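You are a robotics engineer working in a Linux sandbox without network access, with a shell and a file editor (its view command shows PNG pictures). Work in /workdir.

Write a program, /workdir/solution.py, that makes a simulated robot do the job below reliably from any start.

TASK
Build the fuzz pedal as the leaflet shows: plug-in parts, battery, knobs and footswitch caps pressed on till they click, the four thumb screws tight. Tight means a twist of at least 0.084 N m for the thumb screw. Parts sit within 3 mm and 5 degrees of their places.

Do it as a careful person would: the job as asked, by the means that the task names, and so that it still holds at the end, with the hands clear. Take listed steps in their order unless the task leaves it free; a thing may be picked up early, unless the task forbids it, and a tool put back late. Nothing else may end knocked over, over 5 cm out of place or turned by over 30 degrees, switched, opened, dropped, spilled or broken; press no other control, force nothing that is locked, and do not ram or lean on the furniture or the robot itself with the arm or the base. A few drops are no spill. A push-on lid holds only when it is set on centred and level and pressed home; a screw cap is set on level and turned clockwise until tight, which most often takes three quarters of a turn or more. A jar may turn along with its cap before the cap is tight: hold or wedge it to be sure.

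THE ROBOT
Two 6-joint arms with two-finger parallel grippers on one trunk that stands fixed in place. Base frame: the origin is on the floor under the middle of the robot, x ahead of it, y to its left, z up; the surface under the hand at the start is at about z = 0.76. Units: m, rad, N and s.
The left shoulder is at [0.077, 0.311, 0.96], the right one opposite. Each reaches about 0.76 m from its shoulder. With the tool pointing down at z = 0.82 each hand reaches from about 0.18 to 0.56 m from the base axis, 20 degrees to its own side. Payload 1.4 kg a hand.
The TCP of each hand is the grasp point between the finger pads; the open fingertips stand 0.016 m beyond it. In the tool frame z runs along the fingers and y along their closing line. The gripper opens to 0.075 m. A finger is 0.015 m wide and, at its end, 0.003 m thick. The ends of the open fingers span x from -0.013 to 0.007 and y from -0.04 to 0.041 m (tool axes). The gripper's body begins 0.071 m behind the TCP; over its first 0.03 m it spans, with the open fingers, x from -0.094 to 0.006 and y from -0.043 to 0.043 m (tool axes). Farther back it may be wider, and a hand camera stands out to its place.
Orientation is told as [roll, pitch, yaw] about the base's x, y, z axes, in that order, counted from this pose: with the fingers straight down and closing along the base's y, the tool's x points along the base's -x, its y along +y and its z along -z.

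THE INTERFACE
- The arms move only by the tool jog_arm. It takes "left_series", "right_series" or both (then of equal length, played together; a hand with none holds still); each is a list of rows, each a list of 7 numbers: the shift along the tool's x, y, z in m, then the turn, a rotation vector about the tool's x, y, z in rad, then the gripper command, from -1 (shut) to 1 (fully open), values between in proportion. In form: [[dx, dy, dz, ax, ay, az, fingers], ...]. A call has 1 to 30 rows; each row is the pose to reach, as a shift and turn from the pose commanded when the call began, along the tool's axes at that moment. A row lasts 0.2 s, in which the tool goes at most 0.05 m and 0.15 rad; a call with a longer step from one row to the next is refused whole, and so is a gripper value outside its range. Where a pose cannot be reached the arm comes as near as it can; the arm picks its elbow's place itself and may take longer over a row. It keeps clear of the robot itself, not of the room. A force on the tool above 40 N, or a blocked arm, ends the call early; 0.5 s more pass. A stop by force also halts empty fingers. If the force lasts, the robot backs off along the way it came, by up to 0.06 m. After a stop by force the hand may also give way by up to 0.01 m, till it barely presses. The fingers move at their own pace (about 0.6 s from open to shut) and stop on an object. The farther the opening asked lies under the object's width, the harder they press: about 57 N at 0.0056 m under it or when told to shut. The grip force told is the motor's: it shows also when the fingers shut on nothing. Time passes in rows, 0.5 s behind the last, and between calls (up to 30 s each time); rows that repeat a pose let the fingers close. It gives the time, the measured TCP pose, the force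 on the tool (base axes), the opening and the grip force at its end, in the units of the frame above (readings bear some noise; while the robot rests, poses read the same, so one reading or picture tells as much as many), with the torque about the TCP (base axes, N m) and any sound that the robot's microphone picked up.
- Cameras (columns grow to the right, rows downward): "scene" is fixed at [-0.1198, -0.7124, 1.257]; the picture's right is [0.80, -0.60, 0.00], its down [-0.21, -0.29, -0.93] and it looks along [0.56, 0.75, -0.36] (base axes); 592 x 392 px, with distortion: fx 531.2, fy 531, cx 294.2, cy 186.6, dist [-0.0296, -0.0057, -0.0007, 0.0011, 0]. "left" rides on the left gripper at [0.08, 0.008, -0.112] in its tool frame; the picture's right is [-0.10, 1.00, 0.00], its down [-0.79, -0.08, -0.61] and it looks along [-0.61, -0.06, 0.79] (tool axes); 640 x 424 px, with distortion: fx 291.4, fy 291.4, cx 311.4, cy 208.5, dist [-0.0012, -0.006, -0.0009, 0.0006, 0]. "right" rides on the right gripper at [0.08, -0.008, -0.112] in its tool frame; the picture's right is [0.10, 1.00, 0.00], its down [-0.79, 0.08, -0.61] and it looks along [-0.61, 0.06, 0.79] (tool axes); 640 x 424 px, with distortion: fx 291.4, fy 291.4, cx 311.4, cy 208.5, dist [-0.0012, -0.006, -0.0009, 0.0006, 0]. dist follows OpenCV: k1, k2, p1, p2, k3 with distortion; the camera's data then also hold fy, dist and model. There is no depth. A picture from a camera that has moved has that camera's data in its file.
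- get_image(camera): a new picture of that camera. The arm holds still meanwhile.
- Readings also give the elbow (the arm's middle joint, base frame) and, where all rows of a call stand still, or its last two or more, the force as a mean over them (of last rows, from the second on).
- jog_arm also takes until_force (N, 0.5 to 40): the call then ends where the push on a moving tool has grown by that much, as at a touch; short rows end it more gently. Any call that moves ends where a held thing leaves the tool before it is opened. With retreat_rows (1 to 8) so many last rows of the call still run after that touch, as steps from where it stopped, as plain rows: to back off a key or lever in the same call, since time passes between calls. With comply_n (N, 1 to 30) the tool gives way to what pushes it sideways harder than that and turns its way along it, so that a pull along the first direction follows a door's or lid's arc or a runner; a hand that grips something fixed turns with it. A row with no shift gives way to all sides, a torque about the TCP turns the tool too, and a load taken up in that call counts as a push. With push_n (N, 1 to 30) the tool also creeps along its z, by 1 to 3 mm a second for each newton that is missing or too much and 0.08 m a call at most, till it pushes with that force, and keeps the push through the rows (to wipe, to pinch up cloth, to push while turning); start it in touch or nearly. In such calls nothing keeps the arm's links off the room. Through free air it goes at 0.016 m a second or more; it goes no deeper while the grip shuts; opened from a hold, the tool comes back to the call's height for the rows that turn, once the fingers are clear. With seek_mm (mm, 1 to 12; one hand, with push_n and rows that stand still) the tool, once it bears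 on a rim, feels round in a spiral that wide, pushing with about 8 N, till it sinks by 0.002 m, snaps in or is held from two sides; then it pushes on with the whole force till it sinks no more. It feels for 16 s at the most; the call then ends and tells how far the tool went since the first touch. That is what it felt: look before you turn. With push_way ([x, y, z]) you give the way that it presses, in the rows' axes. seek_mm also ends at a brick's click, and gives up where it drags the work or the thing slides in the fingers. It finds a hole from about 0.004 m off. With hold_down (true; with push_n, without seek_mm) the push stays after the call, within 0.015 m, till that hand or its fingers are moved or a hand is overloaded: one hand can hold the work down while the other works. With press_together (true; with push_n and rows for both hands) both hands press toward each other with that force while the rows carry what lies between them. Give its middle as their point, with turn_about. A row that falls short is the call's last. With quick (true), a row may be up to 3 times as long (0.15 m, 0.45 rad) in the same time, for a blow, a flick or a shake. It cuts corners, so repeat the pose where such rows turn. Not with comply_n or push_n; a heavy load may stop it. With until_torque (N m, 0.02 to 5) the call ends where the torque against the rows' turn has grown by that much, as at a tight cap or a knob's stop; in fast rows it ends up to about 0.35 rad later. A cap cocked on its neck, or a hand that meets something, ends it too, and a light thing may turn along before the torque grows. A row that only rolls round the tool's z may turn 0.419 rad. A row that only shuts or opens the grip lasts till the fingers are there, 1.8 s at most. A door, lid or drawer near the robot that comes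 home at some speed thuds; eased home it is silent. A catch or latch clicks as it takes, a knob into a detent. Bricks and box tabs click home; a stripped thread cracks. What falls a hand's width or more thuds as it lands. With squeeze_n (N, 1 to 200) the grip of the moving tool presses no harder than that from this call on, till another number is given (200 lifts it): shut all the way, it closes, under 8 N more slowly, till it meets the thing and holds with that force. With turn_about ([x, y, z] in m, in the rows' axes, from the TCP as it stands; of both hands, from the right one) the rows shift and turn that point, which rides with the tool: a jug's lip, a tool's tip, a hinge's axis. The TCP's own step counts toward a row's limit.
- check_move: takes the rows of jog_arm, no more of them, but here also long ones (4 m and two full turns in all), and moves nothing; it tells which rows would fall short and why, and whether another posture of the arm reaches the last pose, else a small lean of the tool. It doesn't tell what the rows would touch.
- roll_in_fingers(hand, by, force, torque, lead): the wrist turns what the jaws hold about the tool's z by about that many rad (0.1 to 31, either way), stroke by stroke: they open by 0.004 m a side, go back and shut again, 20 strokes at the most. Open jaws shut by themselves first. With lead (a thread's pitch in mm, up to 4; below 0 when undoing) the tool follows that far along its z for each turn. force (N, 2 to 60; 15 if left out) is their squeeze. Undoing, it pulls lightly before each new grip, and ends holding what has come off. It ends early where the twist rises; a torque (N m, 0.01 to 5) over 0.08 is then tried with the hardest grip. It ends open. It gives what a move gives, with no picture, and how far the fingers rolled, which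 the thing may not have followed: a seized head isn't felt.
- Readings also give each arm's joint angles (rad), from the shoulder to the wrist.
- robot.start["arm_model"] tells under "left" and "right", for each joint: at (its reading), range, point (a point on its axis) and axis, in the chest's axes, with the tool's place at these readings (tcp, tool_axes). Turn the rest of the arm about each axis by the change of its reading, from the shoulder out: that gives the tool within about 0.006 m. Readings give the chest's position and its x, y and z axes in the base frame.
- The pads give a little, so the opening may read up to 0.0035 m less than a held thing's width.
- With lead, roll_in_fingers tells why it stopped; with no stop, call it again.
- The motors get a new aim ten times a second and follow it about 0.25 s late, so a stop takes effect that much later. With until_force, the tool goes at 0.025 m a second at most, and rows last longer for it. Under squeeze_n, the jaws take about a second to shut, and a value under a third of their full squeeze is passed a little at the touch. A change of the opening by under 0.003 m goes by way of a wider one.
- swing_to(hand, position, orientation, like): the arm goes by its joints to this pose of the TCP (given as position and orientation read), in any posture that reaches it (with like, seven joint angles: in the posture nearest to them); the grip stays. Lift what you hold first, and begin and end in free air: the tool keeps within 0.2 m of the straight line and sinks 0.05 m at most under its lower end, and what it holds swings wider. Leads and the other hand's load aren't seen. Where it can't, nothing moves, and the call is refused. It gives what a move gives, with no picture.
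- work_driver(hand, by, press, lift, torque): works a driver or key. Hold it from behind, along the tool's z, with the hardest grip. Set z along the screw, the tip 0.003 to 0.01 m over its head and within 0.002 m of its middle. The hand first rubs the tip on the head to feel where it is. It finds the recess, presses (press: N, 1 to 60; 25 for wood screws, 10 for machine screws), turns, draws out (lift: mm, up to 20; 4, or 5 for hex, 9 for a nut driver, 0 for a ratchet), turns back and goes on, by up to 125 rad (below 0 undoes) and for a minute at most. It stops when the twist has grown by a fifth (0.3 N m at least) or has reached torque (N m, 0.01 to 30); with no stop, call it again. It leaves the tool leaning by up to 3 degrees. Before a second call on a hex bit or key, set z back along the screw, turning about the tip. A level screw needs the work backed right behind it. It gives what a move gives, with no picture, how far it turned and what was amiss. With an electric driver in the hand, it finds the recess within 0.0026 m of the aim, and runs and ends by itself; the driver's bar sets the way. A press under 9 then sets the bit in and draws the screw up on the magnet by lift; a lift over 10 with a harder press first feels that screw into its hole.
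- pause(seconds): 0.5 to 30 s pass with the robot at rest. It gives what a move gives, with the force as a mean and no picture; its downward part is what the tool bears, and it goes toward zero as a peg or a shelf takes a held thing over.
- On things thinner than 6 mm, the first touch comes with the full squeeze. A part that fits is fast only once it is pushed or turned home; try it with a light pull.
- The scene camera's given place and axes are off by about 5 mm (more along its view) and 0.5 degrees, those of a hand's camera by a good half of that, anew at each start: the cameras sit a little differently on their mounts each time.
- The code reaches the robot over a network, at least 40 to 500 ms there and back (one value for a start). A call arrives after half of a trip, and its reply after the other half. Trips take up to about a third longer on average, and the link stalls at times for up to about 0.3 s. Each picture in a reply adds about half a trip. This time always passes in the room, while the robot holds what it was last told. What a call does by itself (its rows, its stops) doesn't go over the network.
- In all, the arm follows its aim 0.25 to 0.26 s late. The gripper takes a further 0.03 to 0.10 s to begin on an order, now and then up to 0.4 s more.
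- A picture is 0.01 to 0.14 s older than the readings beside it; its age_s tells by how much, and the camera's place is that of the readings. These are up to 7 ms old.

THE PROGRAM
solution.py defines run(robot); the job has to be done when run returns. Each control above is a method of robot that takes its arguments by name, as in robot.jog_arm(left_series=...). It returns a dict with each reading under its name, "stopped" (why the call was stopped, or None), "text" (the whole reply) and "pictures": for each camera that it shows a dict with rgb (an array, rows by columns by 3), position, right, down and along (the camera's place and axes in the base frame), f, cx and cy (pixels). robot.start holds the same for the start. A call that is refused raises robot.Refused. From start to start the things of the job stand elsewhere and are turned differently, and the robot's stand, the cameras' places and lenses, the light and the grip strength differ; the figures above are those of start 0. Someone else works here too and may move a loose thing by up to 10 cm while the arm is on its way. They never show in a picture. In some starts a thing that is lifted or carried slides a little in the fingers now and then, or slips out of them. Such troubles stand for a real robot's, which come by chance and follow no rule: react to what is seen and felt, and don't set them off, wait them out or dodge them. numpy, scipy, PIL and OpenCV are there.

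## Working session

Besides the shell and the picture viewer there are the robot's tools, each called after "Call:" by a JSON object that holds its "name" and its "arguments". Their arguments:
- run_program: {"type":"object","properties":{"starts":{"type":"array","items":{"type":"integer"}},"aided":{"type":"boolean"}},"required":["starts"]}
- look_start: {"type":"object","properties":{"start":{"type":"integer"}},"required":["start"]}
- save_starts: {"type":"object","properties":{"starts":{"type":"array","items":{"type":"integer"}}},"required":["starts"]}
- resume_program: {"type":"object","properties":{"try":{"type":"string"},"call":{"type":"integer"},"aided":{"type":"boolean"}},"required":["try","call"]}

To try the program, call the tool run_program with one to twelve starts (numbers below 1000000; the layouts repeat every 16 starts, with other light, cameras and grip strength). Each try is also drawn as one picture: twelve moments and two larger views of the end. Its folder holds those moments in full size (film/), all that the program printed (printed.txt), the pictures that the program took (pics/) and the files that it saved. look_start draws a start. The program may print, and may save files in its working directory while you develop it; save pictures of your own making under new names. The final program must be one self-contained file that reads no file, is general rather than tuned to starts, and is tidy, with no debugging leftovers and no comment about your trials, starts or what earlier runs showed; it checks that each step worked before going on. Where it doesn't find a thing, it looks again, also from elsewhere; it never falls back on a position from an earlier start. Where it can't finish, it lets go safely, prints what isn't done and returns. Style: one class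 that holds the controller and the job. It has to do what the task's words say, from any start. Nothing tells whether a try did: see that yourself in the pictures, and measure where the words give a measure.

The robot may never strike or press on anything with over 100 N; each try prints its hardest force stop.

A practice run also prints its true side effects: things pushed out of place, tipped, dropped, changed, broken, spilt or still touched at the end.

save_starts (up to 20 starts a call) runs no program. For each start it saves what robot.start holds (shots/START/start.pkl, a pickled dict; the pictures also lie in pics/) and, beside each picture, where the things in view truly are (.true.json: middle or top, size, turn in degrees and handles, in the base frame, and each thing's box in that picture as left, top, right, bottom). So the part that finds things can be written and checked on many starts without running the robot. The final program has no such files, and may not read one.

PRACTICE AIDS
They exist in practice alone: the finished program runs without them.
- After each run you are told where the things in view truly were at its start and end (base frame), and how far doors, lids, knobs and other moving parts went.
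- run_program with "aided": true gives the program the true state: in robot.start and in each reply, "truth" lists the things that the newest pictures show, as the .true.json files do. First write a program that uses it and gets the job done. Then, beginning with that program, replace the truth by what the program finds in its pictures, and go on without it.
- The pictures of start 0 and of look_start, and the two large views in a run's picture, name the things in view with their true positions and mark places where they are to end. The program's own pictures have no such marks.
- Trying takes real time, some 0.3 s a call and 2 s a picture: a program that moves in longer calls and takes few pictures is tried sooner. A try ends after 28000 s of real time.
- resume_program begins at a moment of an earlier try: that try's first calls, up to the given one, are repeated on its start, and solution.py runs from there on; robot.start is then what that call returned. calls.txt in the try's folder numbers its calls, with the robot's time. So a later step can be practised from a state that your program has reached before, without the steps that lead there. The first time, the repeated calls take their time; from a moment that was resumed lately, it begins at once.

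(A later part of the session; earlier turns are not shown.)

View /workdir/v/m3.png

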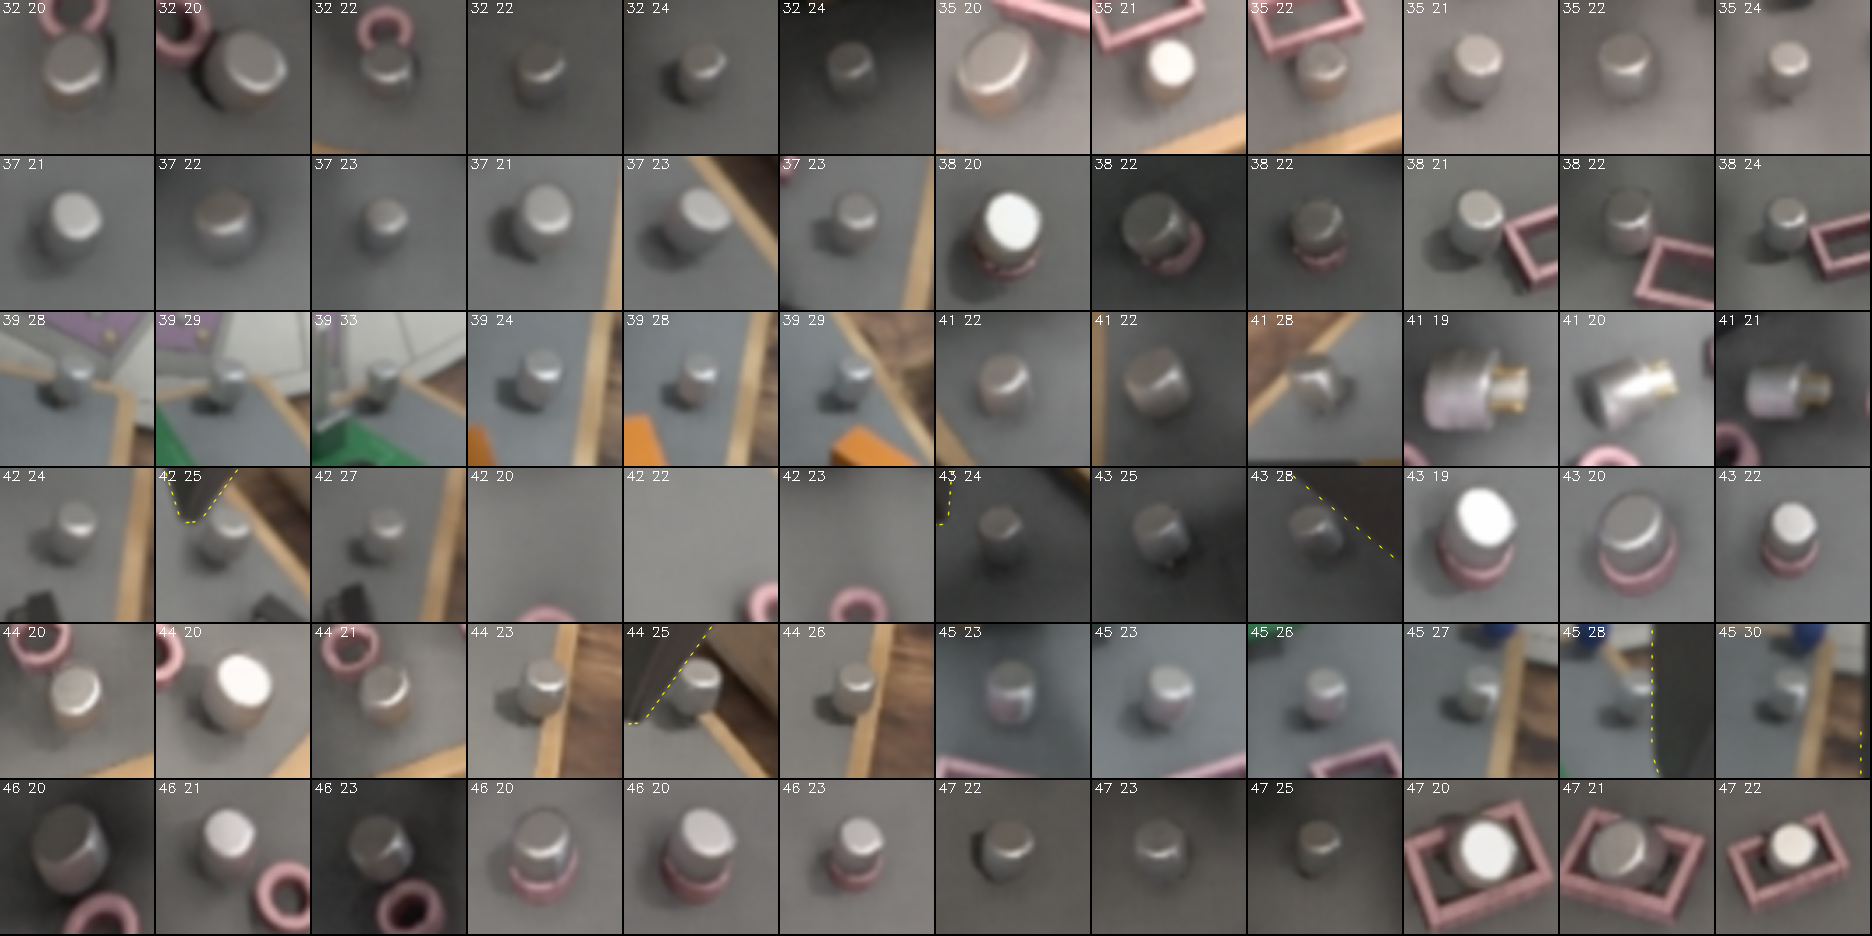

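```bash
cd /workdir/dev; cat > w2.py <<'E'
from w1 import *
for d in sorted(glob.glob('/workdir/runs/025_*'))+sorted(glob.glob('/workdir/runs/024_*'))[:6]:
    try: b,L=labelled(d)
    except Exception as e: print(d,e); continue
    tr=b.left.tray; o=[]
    for v in b.views[1:]:
        logs=np.log(v.rgb+8); hue=np.dstack([logs[...,0]-logs[...,1],logs[...,2]-logs[...,1]])
        g=silhouette(v,v.gripper,v.pose@v.tool,0); g=cv2.erode(g.astype(np.uint8),np.ones((9,9)))>0
        lab=painted(v,tr.shape,tr.pose); gg=silhouette(v,v.gripper,v.pose@v.tool,4)
        mat=(lab==1)&~gg
        hol=(lab>1)&(lab<8)&~gg; hol&=v.rgb[...,0]>np.percentile(v.rgb[...,0][hol],75) if hol.any() else hol
        raw=lambda m:np.log(np.median(v.rgb[m],0)[[0,2]]/np.median(v.rgb[m],0)[1])
        o.append(np.r_[raw(g),np.median(v.rgb[g]),raw(mat),np.median(v.rgb[mat]),raw(hol) if hol.any() else (np.nan,np.nan)])
    o=np.array(o); print(d[-11:],np.nanmedian(o,0),o.std(0)[[0,1,3,4]])
b=thaw('/workdir/runs/025_start46/pl347.pkl'); t=b.planned[0]
ims=[]
for v in b.views:
    c=project(v,apply(t.pose,t.shape.middle))
    if inside(v,c,30): ims.append(overlay(b,v,[t],4,np.r_[c-28,c+28].astype(int),0.7))
tile(ims,8,'/workdir/v/m4.png')
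E
python3 w2.py
```

```text
025_start32 [ 0.11 -0.07 23.47  0.08 -0.14 41.68  0.29  0.01] [0.03 0.02 0.03 0.04]
025_start35 [ 0.16 -0.1  35.22  0.09 -0.1  83.7   0.3   0.01] [0.02 0.02 0.01 0.06]
025_start37 [ 0.06 -0.04 23.95  0.02 -0.08 56.37  0.27  0.04] [0.02 0.01 0.02 0.04]
025_start38 [ 0.05 -0.1  23.89 -0.02 -0.18 54.83  0.28  0.02] [0.01 0.02 0.03 0.05]
025_start39 [-0.01  0.01 31.03 -0.05 -0.07 71.95  0.23  0.07] [0.01 0.01 0.02 0.04]
025_start41 [ 0.1  -0.05 38.06  0.06 -0.08 79.07  0.27  0.05] [0.02 0.01 0.02 0.02]
025_start42 [ 0.08 -0.06 30.64  0.07 -0.14 67.22  0.3   0.02] [0.02 0.01 0.02 0.03]
025_start43 [ 0.09 -0.03 26.39  0.02 -0.12 53.48  0.26  0.05] [0.02 0.01 0.01 0.03]
025_start44 [ 0.1  -0.08 37.14  0.05 -0.14 78.44  0.28 -0.  ] [0.01 0.01 0.02 0.04]
025_start45 [-0.01  0.01 32.22 -0.03 -0.04 71.11  0.22  0.08] [0.01 0.01 0.01 0.04]
025_start46 [ 0.13 -0.09 27.11  0.06 -0.13 59.82  0.3   0.02] [0.03 0.02 0.02 0.04]
025_start47 [ 0.15 -0.11 20.28  0.13 -0.13 42.91  0.33 -0.  ] [0.03 0.02 0.05 0.03]
/024_start1 [ 0.04 -0.05 28.55  0.02 -0.1  63.25  0.27  0.03] [0.02 0.01 0.02 0.03]
024_start10 [ 0.15 -0.09 42.13  0.12 -0.11 74.29  0.32  0.01] [0.02 0.02 0.02 0.01]
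024_start11 [ 0.01 -0.   27.11 -0.04 -0.09 58.29  0.22  0.07] [0.01 0.01 0.01 0.03]
024_start13 [ 0.03 -0.02 40.27  0.02 -0.07 92.1   0.23  0.05] [0.01 0.01 0.02 0.04]
024_start14 [ 0.06 -0.05 26.86 -0.   -0.03 50.05  0.25  0.08] [0.03 0.02 0.02 0.01]
024_start15 [ 0.07  0.02 29.19  0.03 -0.03 61.51  0.29  0.08] [0.01 0.01 0.02 0.04]
```

View /workdir/v/m4.png

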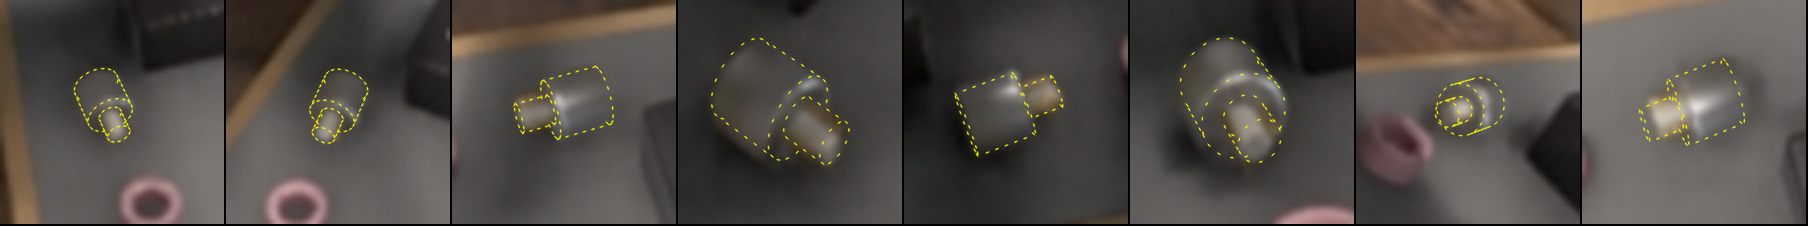

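```bash
cd /workdir; for k in 0 3 4 5 6; do python3 dev/steps.py runs/025_start46 $k | grep -E "cand|plan|Setback|outline|=====" | cut -c1-150; done; cd dev; cat > w3.py <<'E'
from runner import *
import glob
d='/workdir/runs/025_start46'
cks=sorted(int(os.path.basename(f)[2:-4]) for f in glob.glob(d+'/ck*.pkl'))
ims=[]
for ck in cks[:8]:
    b=thaw(f'{d}/ck{ck}.pkl'); p=np.array([0.529,0.25,0.793])
    vs=[v for v in b.views if inside(v,project(v,p),40) and not silhouette(v,v.gripper,v.pose@v.tool,3)[tuple(project(v,p).astype(int)[::-1])]]
    for v in vs[:1]+vs[-1:]:
        c=project(v,p); im=overlay(b,v,[],2.5,np.r_[c-40,c+40].astype(int),0.7); cv2.putText(im,str(v.n),(2,12),0,0.45,(255,255,255)); ims.append(im)
tile(ims,8,'/workdir/v/m5.png')
E
python3 w3.py
```

```text
   0 ===== survey left  cpu 2
   2 outline board True [638.88 179.6  796.12] yaw 0.8 tilt 0.0
  16 outline parts tray True [590.94 178.34 786.52] yaw 0.3 tilt 0.0
  16 cand battery 76 s0.65 c0.64 [566.5 217.9 786.3] t1 [76, 76, 75]
  16 cand relay 7 s0.62 c0.77 [673.1 265.5 786.2] t2 [7, 7, 7]
  16 cand capacitor 44 s0.39 c0.80 [516.3 183.1 793.7] t75 [43, 38, 28]
  16 cand capacitor 27 s0.57 c0.62 [543.1 107.5 786.7] t0 [27, 23, 22]
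  16 cand chip 14 s0.48 c0.75 [611.5 93.2 786.1] t1 [14, 14, 14]
  16 cand transistor 31 s0.53 c0.71 [529.9 249.6 786.0] t2 [31, 18, 18]
  16 cand transistor 17 s0.44 c0.41 [517.5 144.4 787.2] t3 [16, 16, 13]
  78 ===== install left capacitor cpu 59
  85 cand capacitor 27 s0.41 c0.76 [515.9 183.5 793.7] t71 [24, 24, 19]
  85 plan capacitor REST [500.   200.   785.92] yaw -15.0 tilt 0.0 contact [0.0 0.0 14.7] w 10.6 lean 19 58 room 9
 110 cand capacitor 34 s0.62 c0.71 [499.7 200.8 785.4] t1 [33, 33, 33]
 110 plan capacitor direct contact [0.0 0.0 14.2] w 10.6 lean 7 7 room 9
 139 ===== install left capacitor cpu 106
 147 cand capacitor 31 s0.64 c0.66 [540.5 107.8 785.3] t1 [31, 31, 30]
 147 plan capacitor direct contact [0.0 0.0 13.4] w 10.6 lean 10 10 room 9
 185 ===== install left chip cpu 113
 193 cand chip 18 s0.47 c0.64 [609.3 93.8 786.0] t2 [18, 18, 18]
 193 plan chip direct contact [0.0 1.0 10.3] w 10.7 lean 37 38 room 9
 224 ===== install left relay cpu 119
 231 cand relay -30 s0.11 c0.00 [671.5 267.5 785.0] t2 [-50]
 237 cand relay 41 s0.69 c0.63 [613.5 239.3 786.1] t0 [41, 41, 41]
 244 cand relay 45 s0.51 c0.61 [612.8 239.4 786.9] t1 [45, 45, 44]
 244 plan relay direct contact [-0.0 -0.2 15.0] w 10.7 lean 30 30 room 9
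```

View /workdir/v/m5.png

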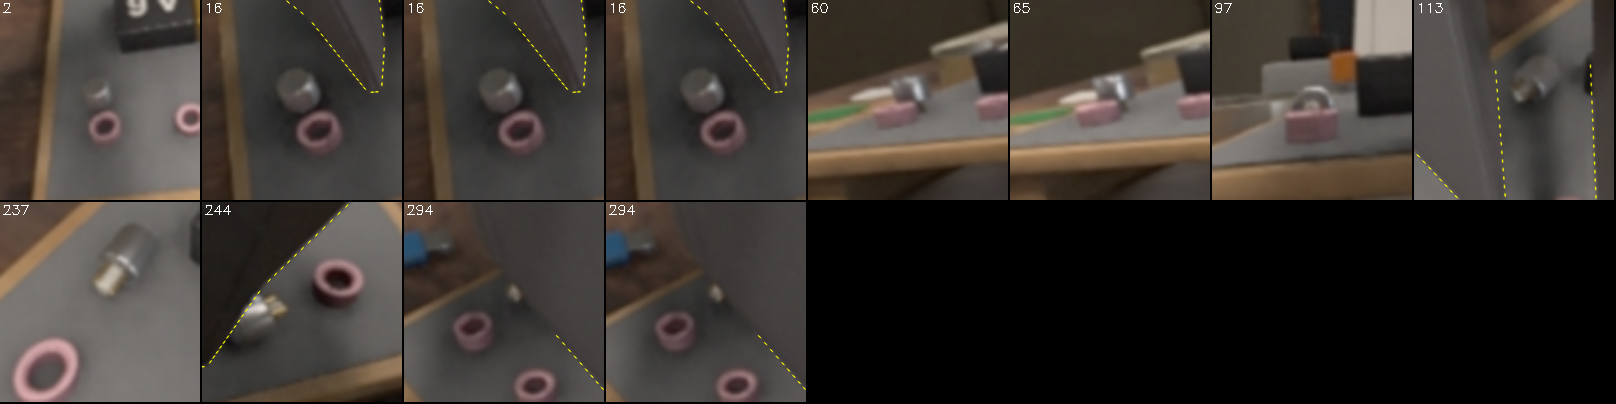

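```bash
cd /workdir/dev; cat > w4.py <<'E'
from runner import *
d='/workdir/runs/025_start46'
calls=read_calls(d); ims=[]
for n in range(66,100):
    nm,k,r=calls[n]
    if nm=='get_image':
        im=unpack(r)['pictures']['left']['rgb'][::-1,::-1,::-1]; im=(255*(im/255)**0.7).astype(np.uint8); cv2.putText(im,str(n),(2,20),0,0.7,(255,255,255)); ims.append(im)
    else: print(n,nm,np.round(r['left_position'],4),np.round(r['left_orientation'],2),r['left_ft_force'],r['left_width'],extra_text(r)[:80])
tile(ims[-6:],3,'/workdir/v/m6.png')
E
python3 w4.py
```

```text
66 jog_arm [0.38 0.04 0.79] [ 0.07 -0.58 -0.03] [-0.7, -0.9, 0.7] 0.011 left_mean force: [-0.06, -0.6, 1.32] | right_mean force: [0.25, 0.37, 0.13]
67 jog_arm [0.37 0.04 0.79] [ 0.07 -0.58 -0.03] [-1.0, 0.2, 0.3] 0.011 left_mean force: [-0.38, 0.93, 0.3] | right_mean force: [-0.04, 0.11, -0.04]
68 jog_arm [0.38 0.04 0.79] [ 0.07 -0.57 -0.02] [-1.0, -0.6, 1.4] 0.011 left_mean force: [-0.49, -0.35, 1.06] | right_mean force: [0.27, 0.37, -0.03]
69 jog_arm [0.37 0.04 0.78] [ 0.07 -0.58 -0.03] [-1.8, 0.1, 4.6] 0.011 left_mean force: [-0.94, 0.18, 4.7] | right_mean force: [-0.29, 0.34, 0.17]
70 jog_arm [0.37 0.04 0.78] [ 0.06 -0.58 -0.03] [-1.2, 1.2, -0.1] 0.011 left_mean force: [-1.17, 0.72, 0.36] | right_mean force: [0.04, 0.03, -0.23]
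71 jog_arm [0.37 0.04 0.78] [ 0.06 -0.58 -0.02] [-0.8, 0.7, 0.2] 0.0177 left_mean force: [-0.78, 0.8, -0.07] | right_mean force: [0.27, -0.15, 0.06]
72 jog_arm [0.38 0.04 0.8 ] [ 0.05 -0.58 -0.02] [0.1, 0.0, -1.1] 0.0177 left_mean force: [0.09, -0.13, -1.87] | right_mean force: [-0.06, -0.29, 0.15]
73 jog_arm [0.38 0.04 0.86] [ 0.05 -0.58 -0.02] [-0.7, 0.7, -1.6] 0.0177 left_mean force: [-0.38, 0.7, -2.16] | right_mean force: [-0.49, -0.07, 0.06]
74 jog_arm [0.34 0.03 0.81] [-0.17 -0.07  0.35] [-1.3, 0.6, 0.1] 0.0747 left_mean force: [-0.97, 0.38, 1.36] | right_mean force: [-0.31, -0.3, 0.16]
76 jog_arm [0.33 0.01 0.85] [-0.09  0.01 -2.28] [0.0, 0.2, 2.9] 0.0747 
77 jog_arm [0.33 0.01 0.84] [-0.09  0.01 -2.28] [0.8, 0.1, 0.9] 0.0747 left_mean force: [0.21, 0.4, 1.54] | right_mean force: [-0.05, 0.15, 0.04]
79 jog_arm [0.47 0.14 0.82] [-0.1   0.   -1.83] [-0.2, -0.1, 1.1] 0.0747 left_mean force: [0.87, -0.79, 1.33] | right_mean force: [0.21, 0.0, -0.02]
81 jog_arm [0.49 0.16 0.87] [0.11 0.03 1.19] [-7.8, 2.0, -0.1] 0.0747 
82 jog_arm [0.5  0.16 0.82] [0.1  0.01 1.32] [0.2, 0.3, 1.2] 0.0747 left_mean force: [0.13, -0.51, 0.95] | right_mean force: [0.27, -0.03, -0.02]
84 jog_arm [0.52 0.2  0.82] [-0.47 -0.39  0.63] [0.8, -0.4, 1.9] 0.0747 left_mean force: [0.11, -0.06, 2.26] | right_mean force: [0.04, 0.07, 0.13]
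86 jog_arm [0.52 0.2  0.88] [-0.48 -0.39  0.62] [-0.7, 0.3, -2.1] 0.0747 left_mean force: [-1.29, 0.37, -2.4] | right_mean force: [0.23, 0.23, -0.35]
87 jog_arm [0.49 0.17 0.84] [ 0.16  0.27 -1.33] [-1.9, 1.7, 1.6] 0.0199 
88 jog_arm [0.49 0.17 0.83] [ 0.16  0.27 -1.33] [0.2, 0.4, 1.5] 0.0199 left_mean force: [0.74, -0.08, 1.69] | right_mean force: [-0.4, -0.03, -0.09]
90 jog_arm [0.49 0.17 0.83] [ 0.14  0.27 -1.35] [1.4, -1.3, -0.6] 0.0199 left_mean force: [2.55, -1.66, -0.29] | right_mean force: [0.02, -0.29, -0.3]
91 jog_arm [0.49 0.17 0.81] [ 0.15  0.27 -1.35] [0.3, -0.1, 1.5] 0.0199 left_mean force: [0.49, 0.2, 0.94] | right_mean force: [0.07, 0.09, 0.16]
92 jog_arm [0.49 0.17 0.81] [ 0.16  0.27 -1.33] [-0.5, -0.6, 0.4] 0.0199 left_mean force: [0.62, -0.11, -0.33] | right_mean force: [0.16, -0.17, 0.27]
93 jog_arm [0.49 0.17 0.81] [ 0.16  0.27 -1.33] [0.4, 0.3, 0.5] 0.0096 left_mean force: [-0.29, -0.16, 0.23] | right_mean force: [0.02, -0.08, -0.09]
94 jog_arm [0.49 0.17 0.84] [ 0.16  0.27 -1.33] [-1.5, 1.2, -1.0] 0.0095 left_mean force: [-0.24, -0.09, -1.47] | right_mean force: [0.23, 0.19, 0.28]
96 jog_arm [0.47 0.2  0.79] [ 0.02 -0.9  -0.01] [-0.2, -0.8, 0.9] 0.0095 left_mean force: [0.11, -0.3, 1.61] | right_mean force: [-0.02, 0.01, -0.14]
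98 jog_arm [0.47 0.2  0.79] [ 0.03 -0.92 -0.02] [-0.3, 0.5, 0.7] 0.0095 left_mean force: [0.28, -0.27, 2.33] | right_mean force: [0.23, -0.2, 0.04]
99 jog_arm [0.47 0.2  0.79] [ 0.02 -0.91 -0.01] [0.0, 0.8, -1.2] 0.0095 left_mean force: [0.28, -0.19, -0.94] | right_mean force: [-0.06, -0.11, -0.53]
```

View /workdir/v/m6.png

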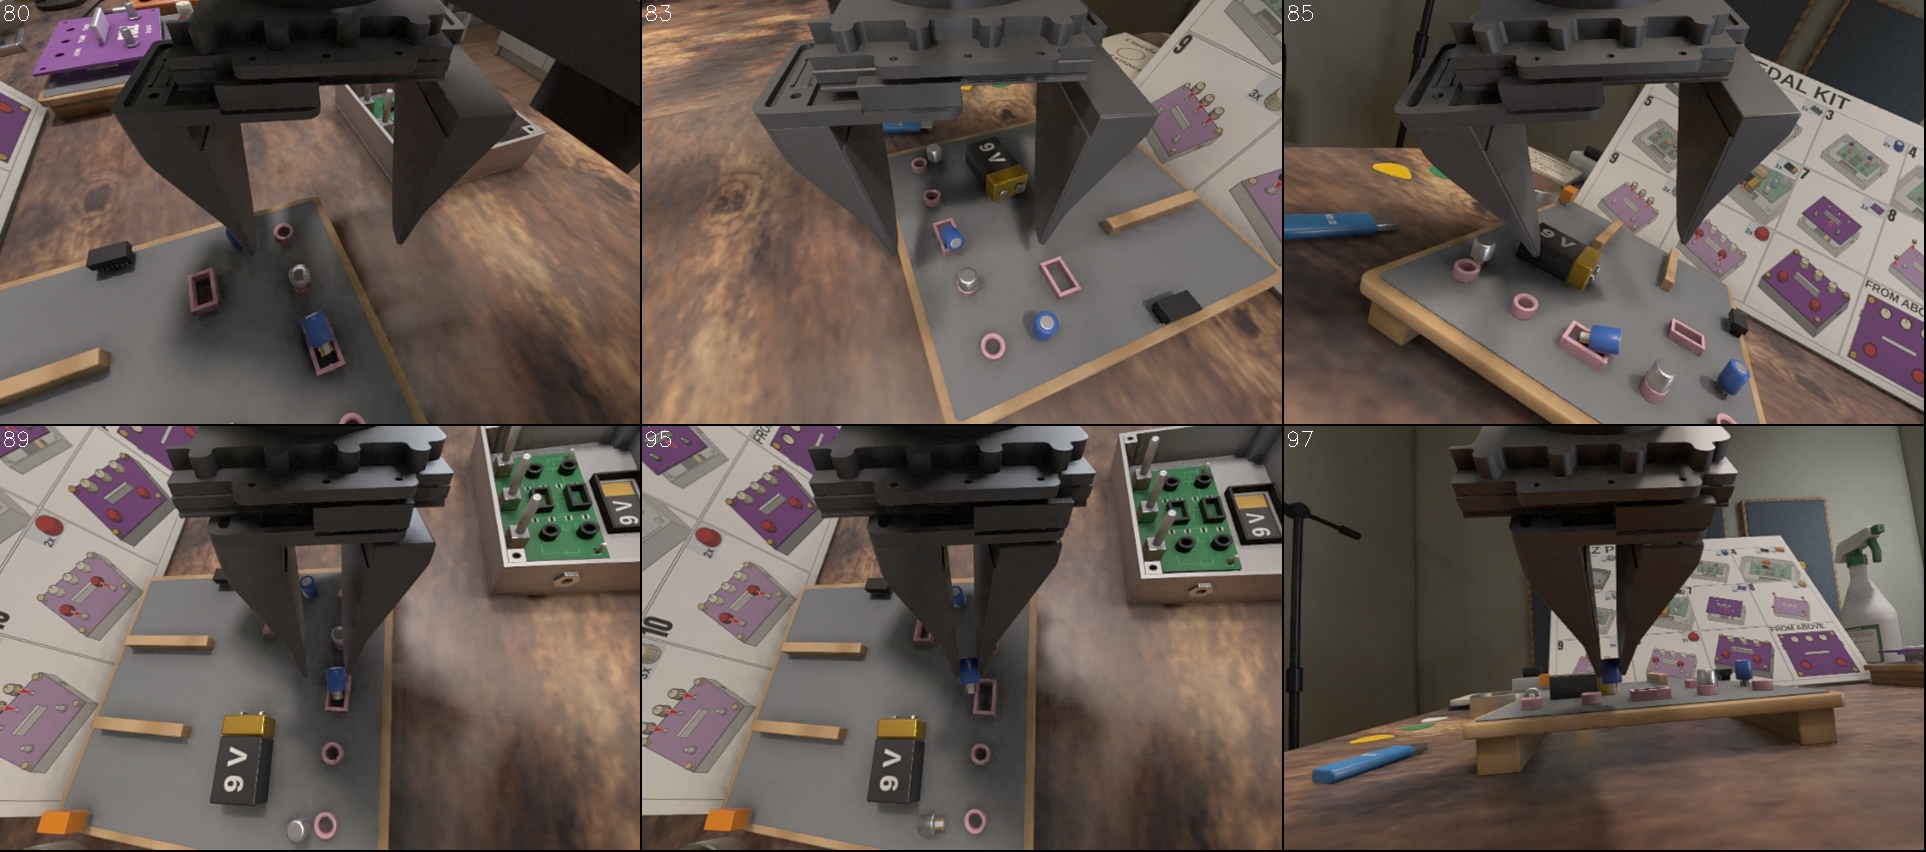

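```bash
cd /workdir/dev; cat > w5.py <<'E'
from rp import *
import importlib
d='025_start46'
calls=read_calls('/workdir/runs/'+d)
for n in range(347,364):
    nm,k,r=calls[n]
    if nm!='get_image': print(n,nm,np.round(np.array(r['left_position'])*1000,1),np.round(r['left_orientation'],2),r['left_ft_force'],r['left_width'])
ims=[]
def act(b):
    seat=[s for s in b.inner if s.name=='transistor'][1]; b.install(b.left,seat)
for stop in (351,360):
    b=upto(d,314,stop,act); t=[s for s in b.inner if s.name=='transistor'][1].thing; h=b.left
    v=b.views[-1]; c=project(v,apply(t.pose,t.shape.middle)); print(stop,v.n,ps(t.pose),apply(t.pose,(0,0,0.0098)),'tips',apply(h.pose,[(x*MM,0,FINGER_END*MM) for x in (-5,7)])*1000,ps(b.left.tray.pose))
    ims.append(overlay(b,v,[t,b.left.tray],4,np.r_[c-70,c+70].astype(int),0.6))
tile(ims,3,'/workdir/v/m7.png')
E
python3 w5.py
```

```text
348 jog_arm [529.4 284.4 865.3] [0.09 0.02 1.48] [-2.2, -0.1, -0.5] 0.0751
349 jog_arm [515.8 250.5 822.8] [-0.21 -0.    0.23] [0.7, 0.3, 1.6] 0.0187
351 jog_arm [516.  251.6 822.5] [-0.21 -0.    0.23] [-1.1, -0.4, 1.7] 0.0187
352 jog_arm [514.9 251.5 819.3] [-0.21  0.01  0.23] [-2.9, 0.1, 1.1] 0.0187
353 jog_arm [515.5 251.1 814.7] [-0.21  0.    0.23] [1.7, 1.3, 5.1] 0.0187
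354 jog_arm [516.  251.1 814.6] [-0.21  0.    0.23] [-0.5, 0.6, 5.6] 0.0186
355 jog_arm [516.6 250.8 814.5] [-0.22  0.    0.22] [-6.0, 0.3, 5.9] 0.0186
356 jog_arm [516.6 250.3 814.6] [-0.22  0.01  0.23] [-1.6, 1.5, 8.1] 0.0184
357 jog_arm [517.1 250.4 814.7] [-0.22  0.02  0.23] [-3.9, 0.3, 8.5] 0.0186
358 jog_arm [517.5 249.9 814.3] [-0.22  0.02  0.23] [-4.1, 0.0, 9.8] 0.0186
359 jog_arm [518.  249.5 814.3] [-0.22  0.02  0.23] [-6.3, 0.6, 11.3] 0.0186
360 jog_arm [518.3 249.5 814.8] [-0.22  0.03  0.23] [-5.0, 0.3, 12.8] 0.0187
361 jog_arm [519.1 251.4 802. ] [-0.21  0.04  0.24] [-0.6, 0.8, 10.1] 0.0002
362 jog_arm [521.9 247.2 803.4] [-0.23  0.03  0.24] [0.5, 0.7, 4.1] 0.0079
363 jog_arm [522.2 246.7 821.1] [-0.23  0.04  0.24] [-0.7, 0.5, -0.9] 0.008
351 350 [531.38 250.42 792.61] yaw 161.9 tilt 94.2 [0.54 0.25 0.79] tips [[547.45 253.19 809.84]
 [535.81 250.54 808.6 ]] [589.2  179.69 785.58] yaw 0.2 tilt 0.3
360 350 [531.38 250.42 792.61] yaw 161.9 tilt 94.2 [0.54 0.25 0.79] tips [[548.73 249.58 800.9 ]
 [537.05 246.96 800.08]] [589.2  179.69 785.58] yaw 0.2 tilt 0.3
```

View /workdir/v/m7.png

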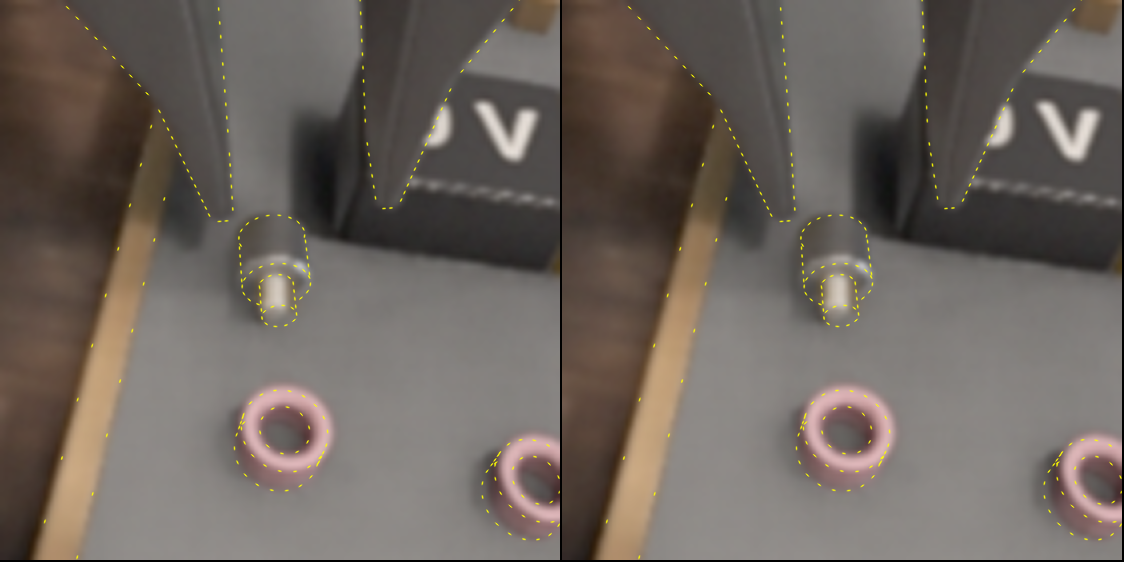

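```bash
cd /workdir; grep -n -B6 -A3 "did not close on the p" runs/025_start*/log.txt | cut -c1-190; grep -h "RECOVER" runs/025_start{32,42,45}/log.txt; for k in 17 18 19 20; do python3 dev/steps.py runs/025_start45 $k | grep -vE "wind ([0-9]|1[01]) " | cut -c1-150; done
```

```text
runs/025_start32/log.txt-238- 652 ENTERED panel
runs/025_start32/log.txt-239- 653   down [-0.4 0.0 2.2][-0.0 0.1 -0.0] [-2.4 -0.4 1.0]
runs/025_start32/log.txt-240- 662 sits False [-0.5 -0.9 1.7][1.0 -1.0 0.1] panel s0.68 n243 u2.2 ; panel s0.58 n295 u2.2
runs/025_start32/log.txt-241-Setback: the panel does not lie in its place.
runs/025_start32/log.txt-242- 662 RECOVER None 75.3
runs/025_start32/log.txt-243- 670 plan panel direct contact [0.0 0.0 17.1] w 4.0 lean 1 0 room 9
runs/025_start32/log.txt:244:Setback: the fingers did not close on the panel.
runs/025_start32/log.txt-245- 683 ===== park left  cpu 208
runs/025_start32/log.txt-246- 683 ===== park right  cpu 208
runs/025_start32/log.txt-247-Not done: fit a panel, fit a screw, fit a screw, fit a screw, fit a screw, tighten a screw, tighten a screw, tighten a screw, tighten a screw, fit a knob, fit a 
--
runs/025_start42/log.txt-431-1226  wind 14 55 T 0.25 w 11.1 grip 58.4 pedal yaw -14.2 off [4.0 -1.1 0.5]
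runs/025_start42/log.txt-432-Setback: the pedal is not where it was.
runs/025_start42/log.txt-433-1228 RECOVER None 22.0
runs/025_start42/log.txt-434-1238 outline pedal True [352.14 -94.33 795.33] yaw -31.6 tilt 0.6
runs/025_start42/log.txt-435-1243 tour pedal s0.53 n290 u1.9 ; pedal s0.52 n276 u4.0 [352.34 -93.63 794.85] yaw -31.8 tilt 0.6
runs/025_start42/log.txt-436-1243 plan pedal direct contact [0.0 0.0 17.1] w 4.0 lean 1 0 room 9
runs/025_start42/log.txt:437:Setback: the fingers did not close on the pedal.
runs/025_start42/log.txt-438-1254 RECOVER None 5.7
runs/025_start42/log.txt-439-1265  wind 15 55 T 0.26 w 11.2 grip 57.9 pedal yaw -32.1 off [2.0 -1.6 0.5]
runs/025_start42/log.txt-440-1269  wind 16 55 T 0.25 w 11.2 grip 57.9 pedal yaw -34.3 off [0.5 -0.3 0.4]
--
runs/025_start45/log.txt-449-1297   down [0.0 1.9 42.3][-0.0 0.1 1.3] [-1.6 0.4 -1.7]
runs/025_start45/log.txt-450-1299 pointer True -99.4
runs/025_start45/log.txt-451-1300   down [-51.5 -176.5 -42.7][0.0 -0.1 -75.2] [-2.9 -0.4 4.4]
runs/025_start45/log.txt-452-1311 outline pedal True [351.02 -96.71 796.27] yaw -33.2 tilt 0.6
runs/025_start45/log.txt-453-1316 tour pedal s0.47 n291 u3.0 ; pedal s0.53 n271 u3.5 [351.45 -96.4  796.32] yaw -33.4 tilt 0.4
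runs/025_start45/log.txt-454-1316 plan pedal direct contact [0.0 0.0 17.1] w 4.0 lean 0 0 room 9
runs/025_start45/log.txt:455:Setback: the fingers did not close on the pedal.
runs/025_start45/log.txt-456-1322 RECOVER None 5.5
runs/025_start45/log.txt-457-1333 cand knob 38 s0.68 c0.63 [370.4 -244.0 756.5] t2 [38, 38, 38]
runs/025_start45/log.txt-458-1333 pointer True -88.9
 172 RECOVER None 0.0
 487 RECOVER None 75.0
 549 RECOVER None 75.0
 605 RECOVER None 75.1
 662 RECOVER None 75.3
 751 RECOVER None 74.3
1228 RECOVER None 22.0
1254 RECOVER None 5.7
 603 RECOVER battery 0.0
 991 RECOVER None 22.1
1036 RECOVER None 22.5
1296 RECOVER knob 17.8
1322 RECOVER None 5.5
 917 ===== tighten right screw cpu 286
 973  wind 12 55 T 0.15 w 11.8 grip 54.9 pedal yaw -0.3 off [0.0 0.6 0.4]
 974  wind 12 18 T 0.11 w 11.6 grip 18.2 pedal yaw -0.3 off [0.2 1.5 -0.2]
 978  wind 13 55 T 0.21 w 11.3 grip 54.9 pedal yaw -0.5 off [-0.5 0.4 -0.1]
 984  wind 14 55 T 0.15 w 11.4 grip 55.1 pedal yaw -1.2 off [-0.9 0.8 -0.9]
 985  wind 14 18 T 0.09 w 11.8 grip 19.0 pedal yaw -1.2 off [0.6 0.5 -1.4]
 989  wind 15 55 T 0.17 w 11.4 grip 55.8 pedal yaw -3.8 off [0.3 2.6 -0.5]
Setback: the pedal is not where it was.
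 991 RECOVER None 22.1
1001 outline pedal True [371.57 -98.92 796.41] yaw -20.4 tilt 0.3
1006 tour pedal s0.55 n294 u2.1 ; pedal s0.52 n289 u3.6 [372.16 -98.66 796.02] yaw -20.3 tilt 0.8
1006 plan pedal direct contact [-0.0 0.0 13.7] w 59.4 lean 1 0 room 9
1014 gripped 59.3 pre: pedal s0.56 n322 u2.4 calls 8
1022 outline pedal True [360.6  -85.45 796.97] yaw -0.6 tilt 0.4
1027 tour pedal s0.53 n290 u5.1 ; pedal s0.47 n278 u3.5 [362.38 -85.77 796.28] yaw -0.6 tilt 0.9
1034  wind 16 55 T 0.19 w 11.4 grip 55.1 pedal yaw -0.6 off [-1.2 3.1 -1.1]
Setback: the pedal is not where it was.
1036 RECOVER None 22.5
1046 outline pedal True [375.63 -99.25 797.  ] yaw -16.3 tilt 0.4
1051 tour pedal s0.55 n292 u1.8 ; pedal s0.49 n290 u3.7 [376.02 -98.98 796.88] yaw -16.4 tilt 0.9
1051 plan pedal direct contact [-0.0 0.0 13.7] w 59.4 lean 1 0 room 9
1060 gripped 59.7 pre: pedal s0.59 n320 u3.1 calls 9
1068 outline pedal True [361.91 -85.19 799.08] yaw -0.3 tilt 0.7
1073 tour pedal s0.51 n288 u2.2 ; pedal s0.46 n276 u3.1 [363.83 -83.92 796.92] yaw -0.2 tilt 0.8
1081  wind 17 55 T 0.25 w 11.4 grip 55.1 pedal yaw -0.3 off [-1.5 2.0 0.1]
1085  wind 18 55 T 0.3 w 11.1 grip 55.2 pedal yaw -8.4 off [-1.1 1.9 -1.1]
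1087 ===== tighten right screw cpu 301
1136  wind 12 55 T 0.15 w 11.2 grip 55.7 pedal yaw -11.5 off [-0.8 -0.0 -0.6]
1137  wind 12 18 T 0.13 w 11.6 grip 19.7 pedal yaw -11.5 off [0.4 -0.8 -0.8]
1140  wind 13 55 T 0.26 w 11.3 grip 55.4 pedal yaw -11.6 off [-0.5 -0.9 -0.4]
1144  wind 14 55 T 0.29 w 11.1 grip 55.0 pedal yaw -13.1 off [0.3 -1.7 0.3]
1146 ===== tighten right screw cpu 305
1203  wind 12 55 T 0.19 w 11.2 grip 54.9 pedal yaw -16.2 off [0.3 -0.4 0.0]
1207  wind 13 55 T 0.19 w 11.4 grip 54.6 pedal yaw -16.6 off [-0.5 -0.6 -0.0]
1209 ===== tighten right screw cpu 308
1265  wind 12 55 T 0.14 w 11.1 grip 55.1 pedal yaw -17.9 off [0.2 0.9 -0.9]
1266  wind 12 18 T 0.1 w 11.8 grip 18.0 pedal yaw -17.9 off [2.2 0.1 -1.2]
1270  wind 13 55 T 0.2 w 11.3 grip 54.7 pedal yaw -18.4 off [-0.7 0.7 -0.2]
1274  wind 14 55 T 0.19 w 11.5 grip 54.8 pedal yaw -18.4 off [2.5 -0.5 0.3]
```

```bash
cd /workdir/dev; cat > w6.py <<'E'
"""collects views of the pedal"""
from runner import *
import glob,re
out=[]
for d in sorted(glob.glob('/workdir/runs/025_*')):
    steps=[(int(l.split()[0]),l.split()[2:5]) for l in open(d+'/log.txt') if '=====' in l]
    for (n0,s),(n1,_) in zip(steps,steps[1:]):
        if s[0]=='install' and s[2] in('screw','panel') and n1-n0<80 and os.path.exists(f'{d}/ck{n1}.pkl'):
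            b=thaw(f'{d}/ck{n1}.pkl'); p=b.pedal
            if p.name!='pedal': continue
            for v in b.views[-4:]:
                bl=b.blockers(v,p,p.pose[:3,3]); f=match([(v,bl)],p.shape,p.pose,doubt(1.5,1.5,1,1))
                if f.count>150 and f.support>0.4:
                    w=Record(rgb=v.rgb.astype(np.float16),focal=v.focal,centre=v.centre,size=v.size,pose=v.pose)
                    out.append((d[-2:],v.n,w,bl,f.pose,f.support))
    print(d,len(out),flush=True)
pickle.dump(out,open('/workdir/cache/pedal_views.pkl','wb'))
E
python3 w6.py | tail -1; cat > w7.py <<'E'
from runner import *
out=pickle.load(open('/workdir/cache/pedal_views.pkl','rb')); sh=make_shapes()['pedal']
ims=[]
for s,n,v,bl,pose,sup in out[3::29][:4]:
    v.rgb=v.rgb.astype(np.float32); m=seen_marks(v,sh,pose,bl); x0,y0=np.maximum(m.pixels.min(0)-10,0).astype(int); x1,y1=(m.pixels.max(0)+20).astype(int)
    im=(255*(np.clip(v.rgb[y0:y1,x0:x1,::-1],0,255)/255)**0.7).astype(np.uint8); k=2.6; im=cv2.resize(im,None,fx=k,fy=k,interpolation=cv2.INTER_CUBIC)
    for p in m.pixels: cv2.circle(im,tuple((((p-(x0,y0)+0.5)*k-0.5)*16).astype(int)),10,(0,255,255),-1,cv2.LINE_AA,4)
    ims.append(im[::-1,::-1].copy())
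tile(ims,2,'/workdir/v/m8.png')
E
python3 w7.py
```

```text
/workdir/runs/025_start47 100
```

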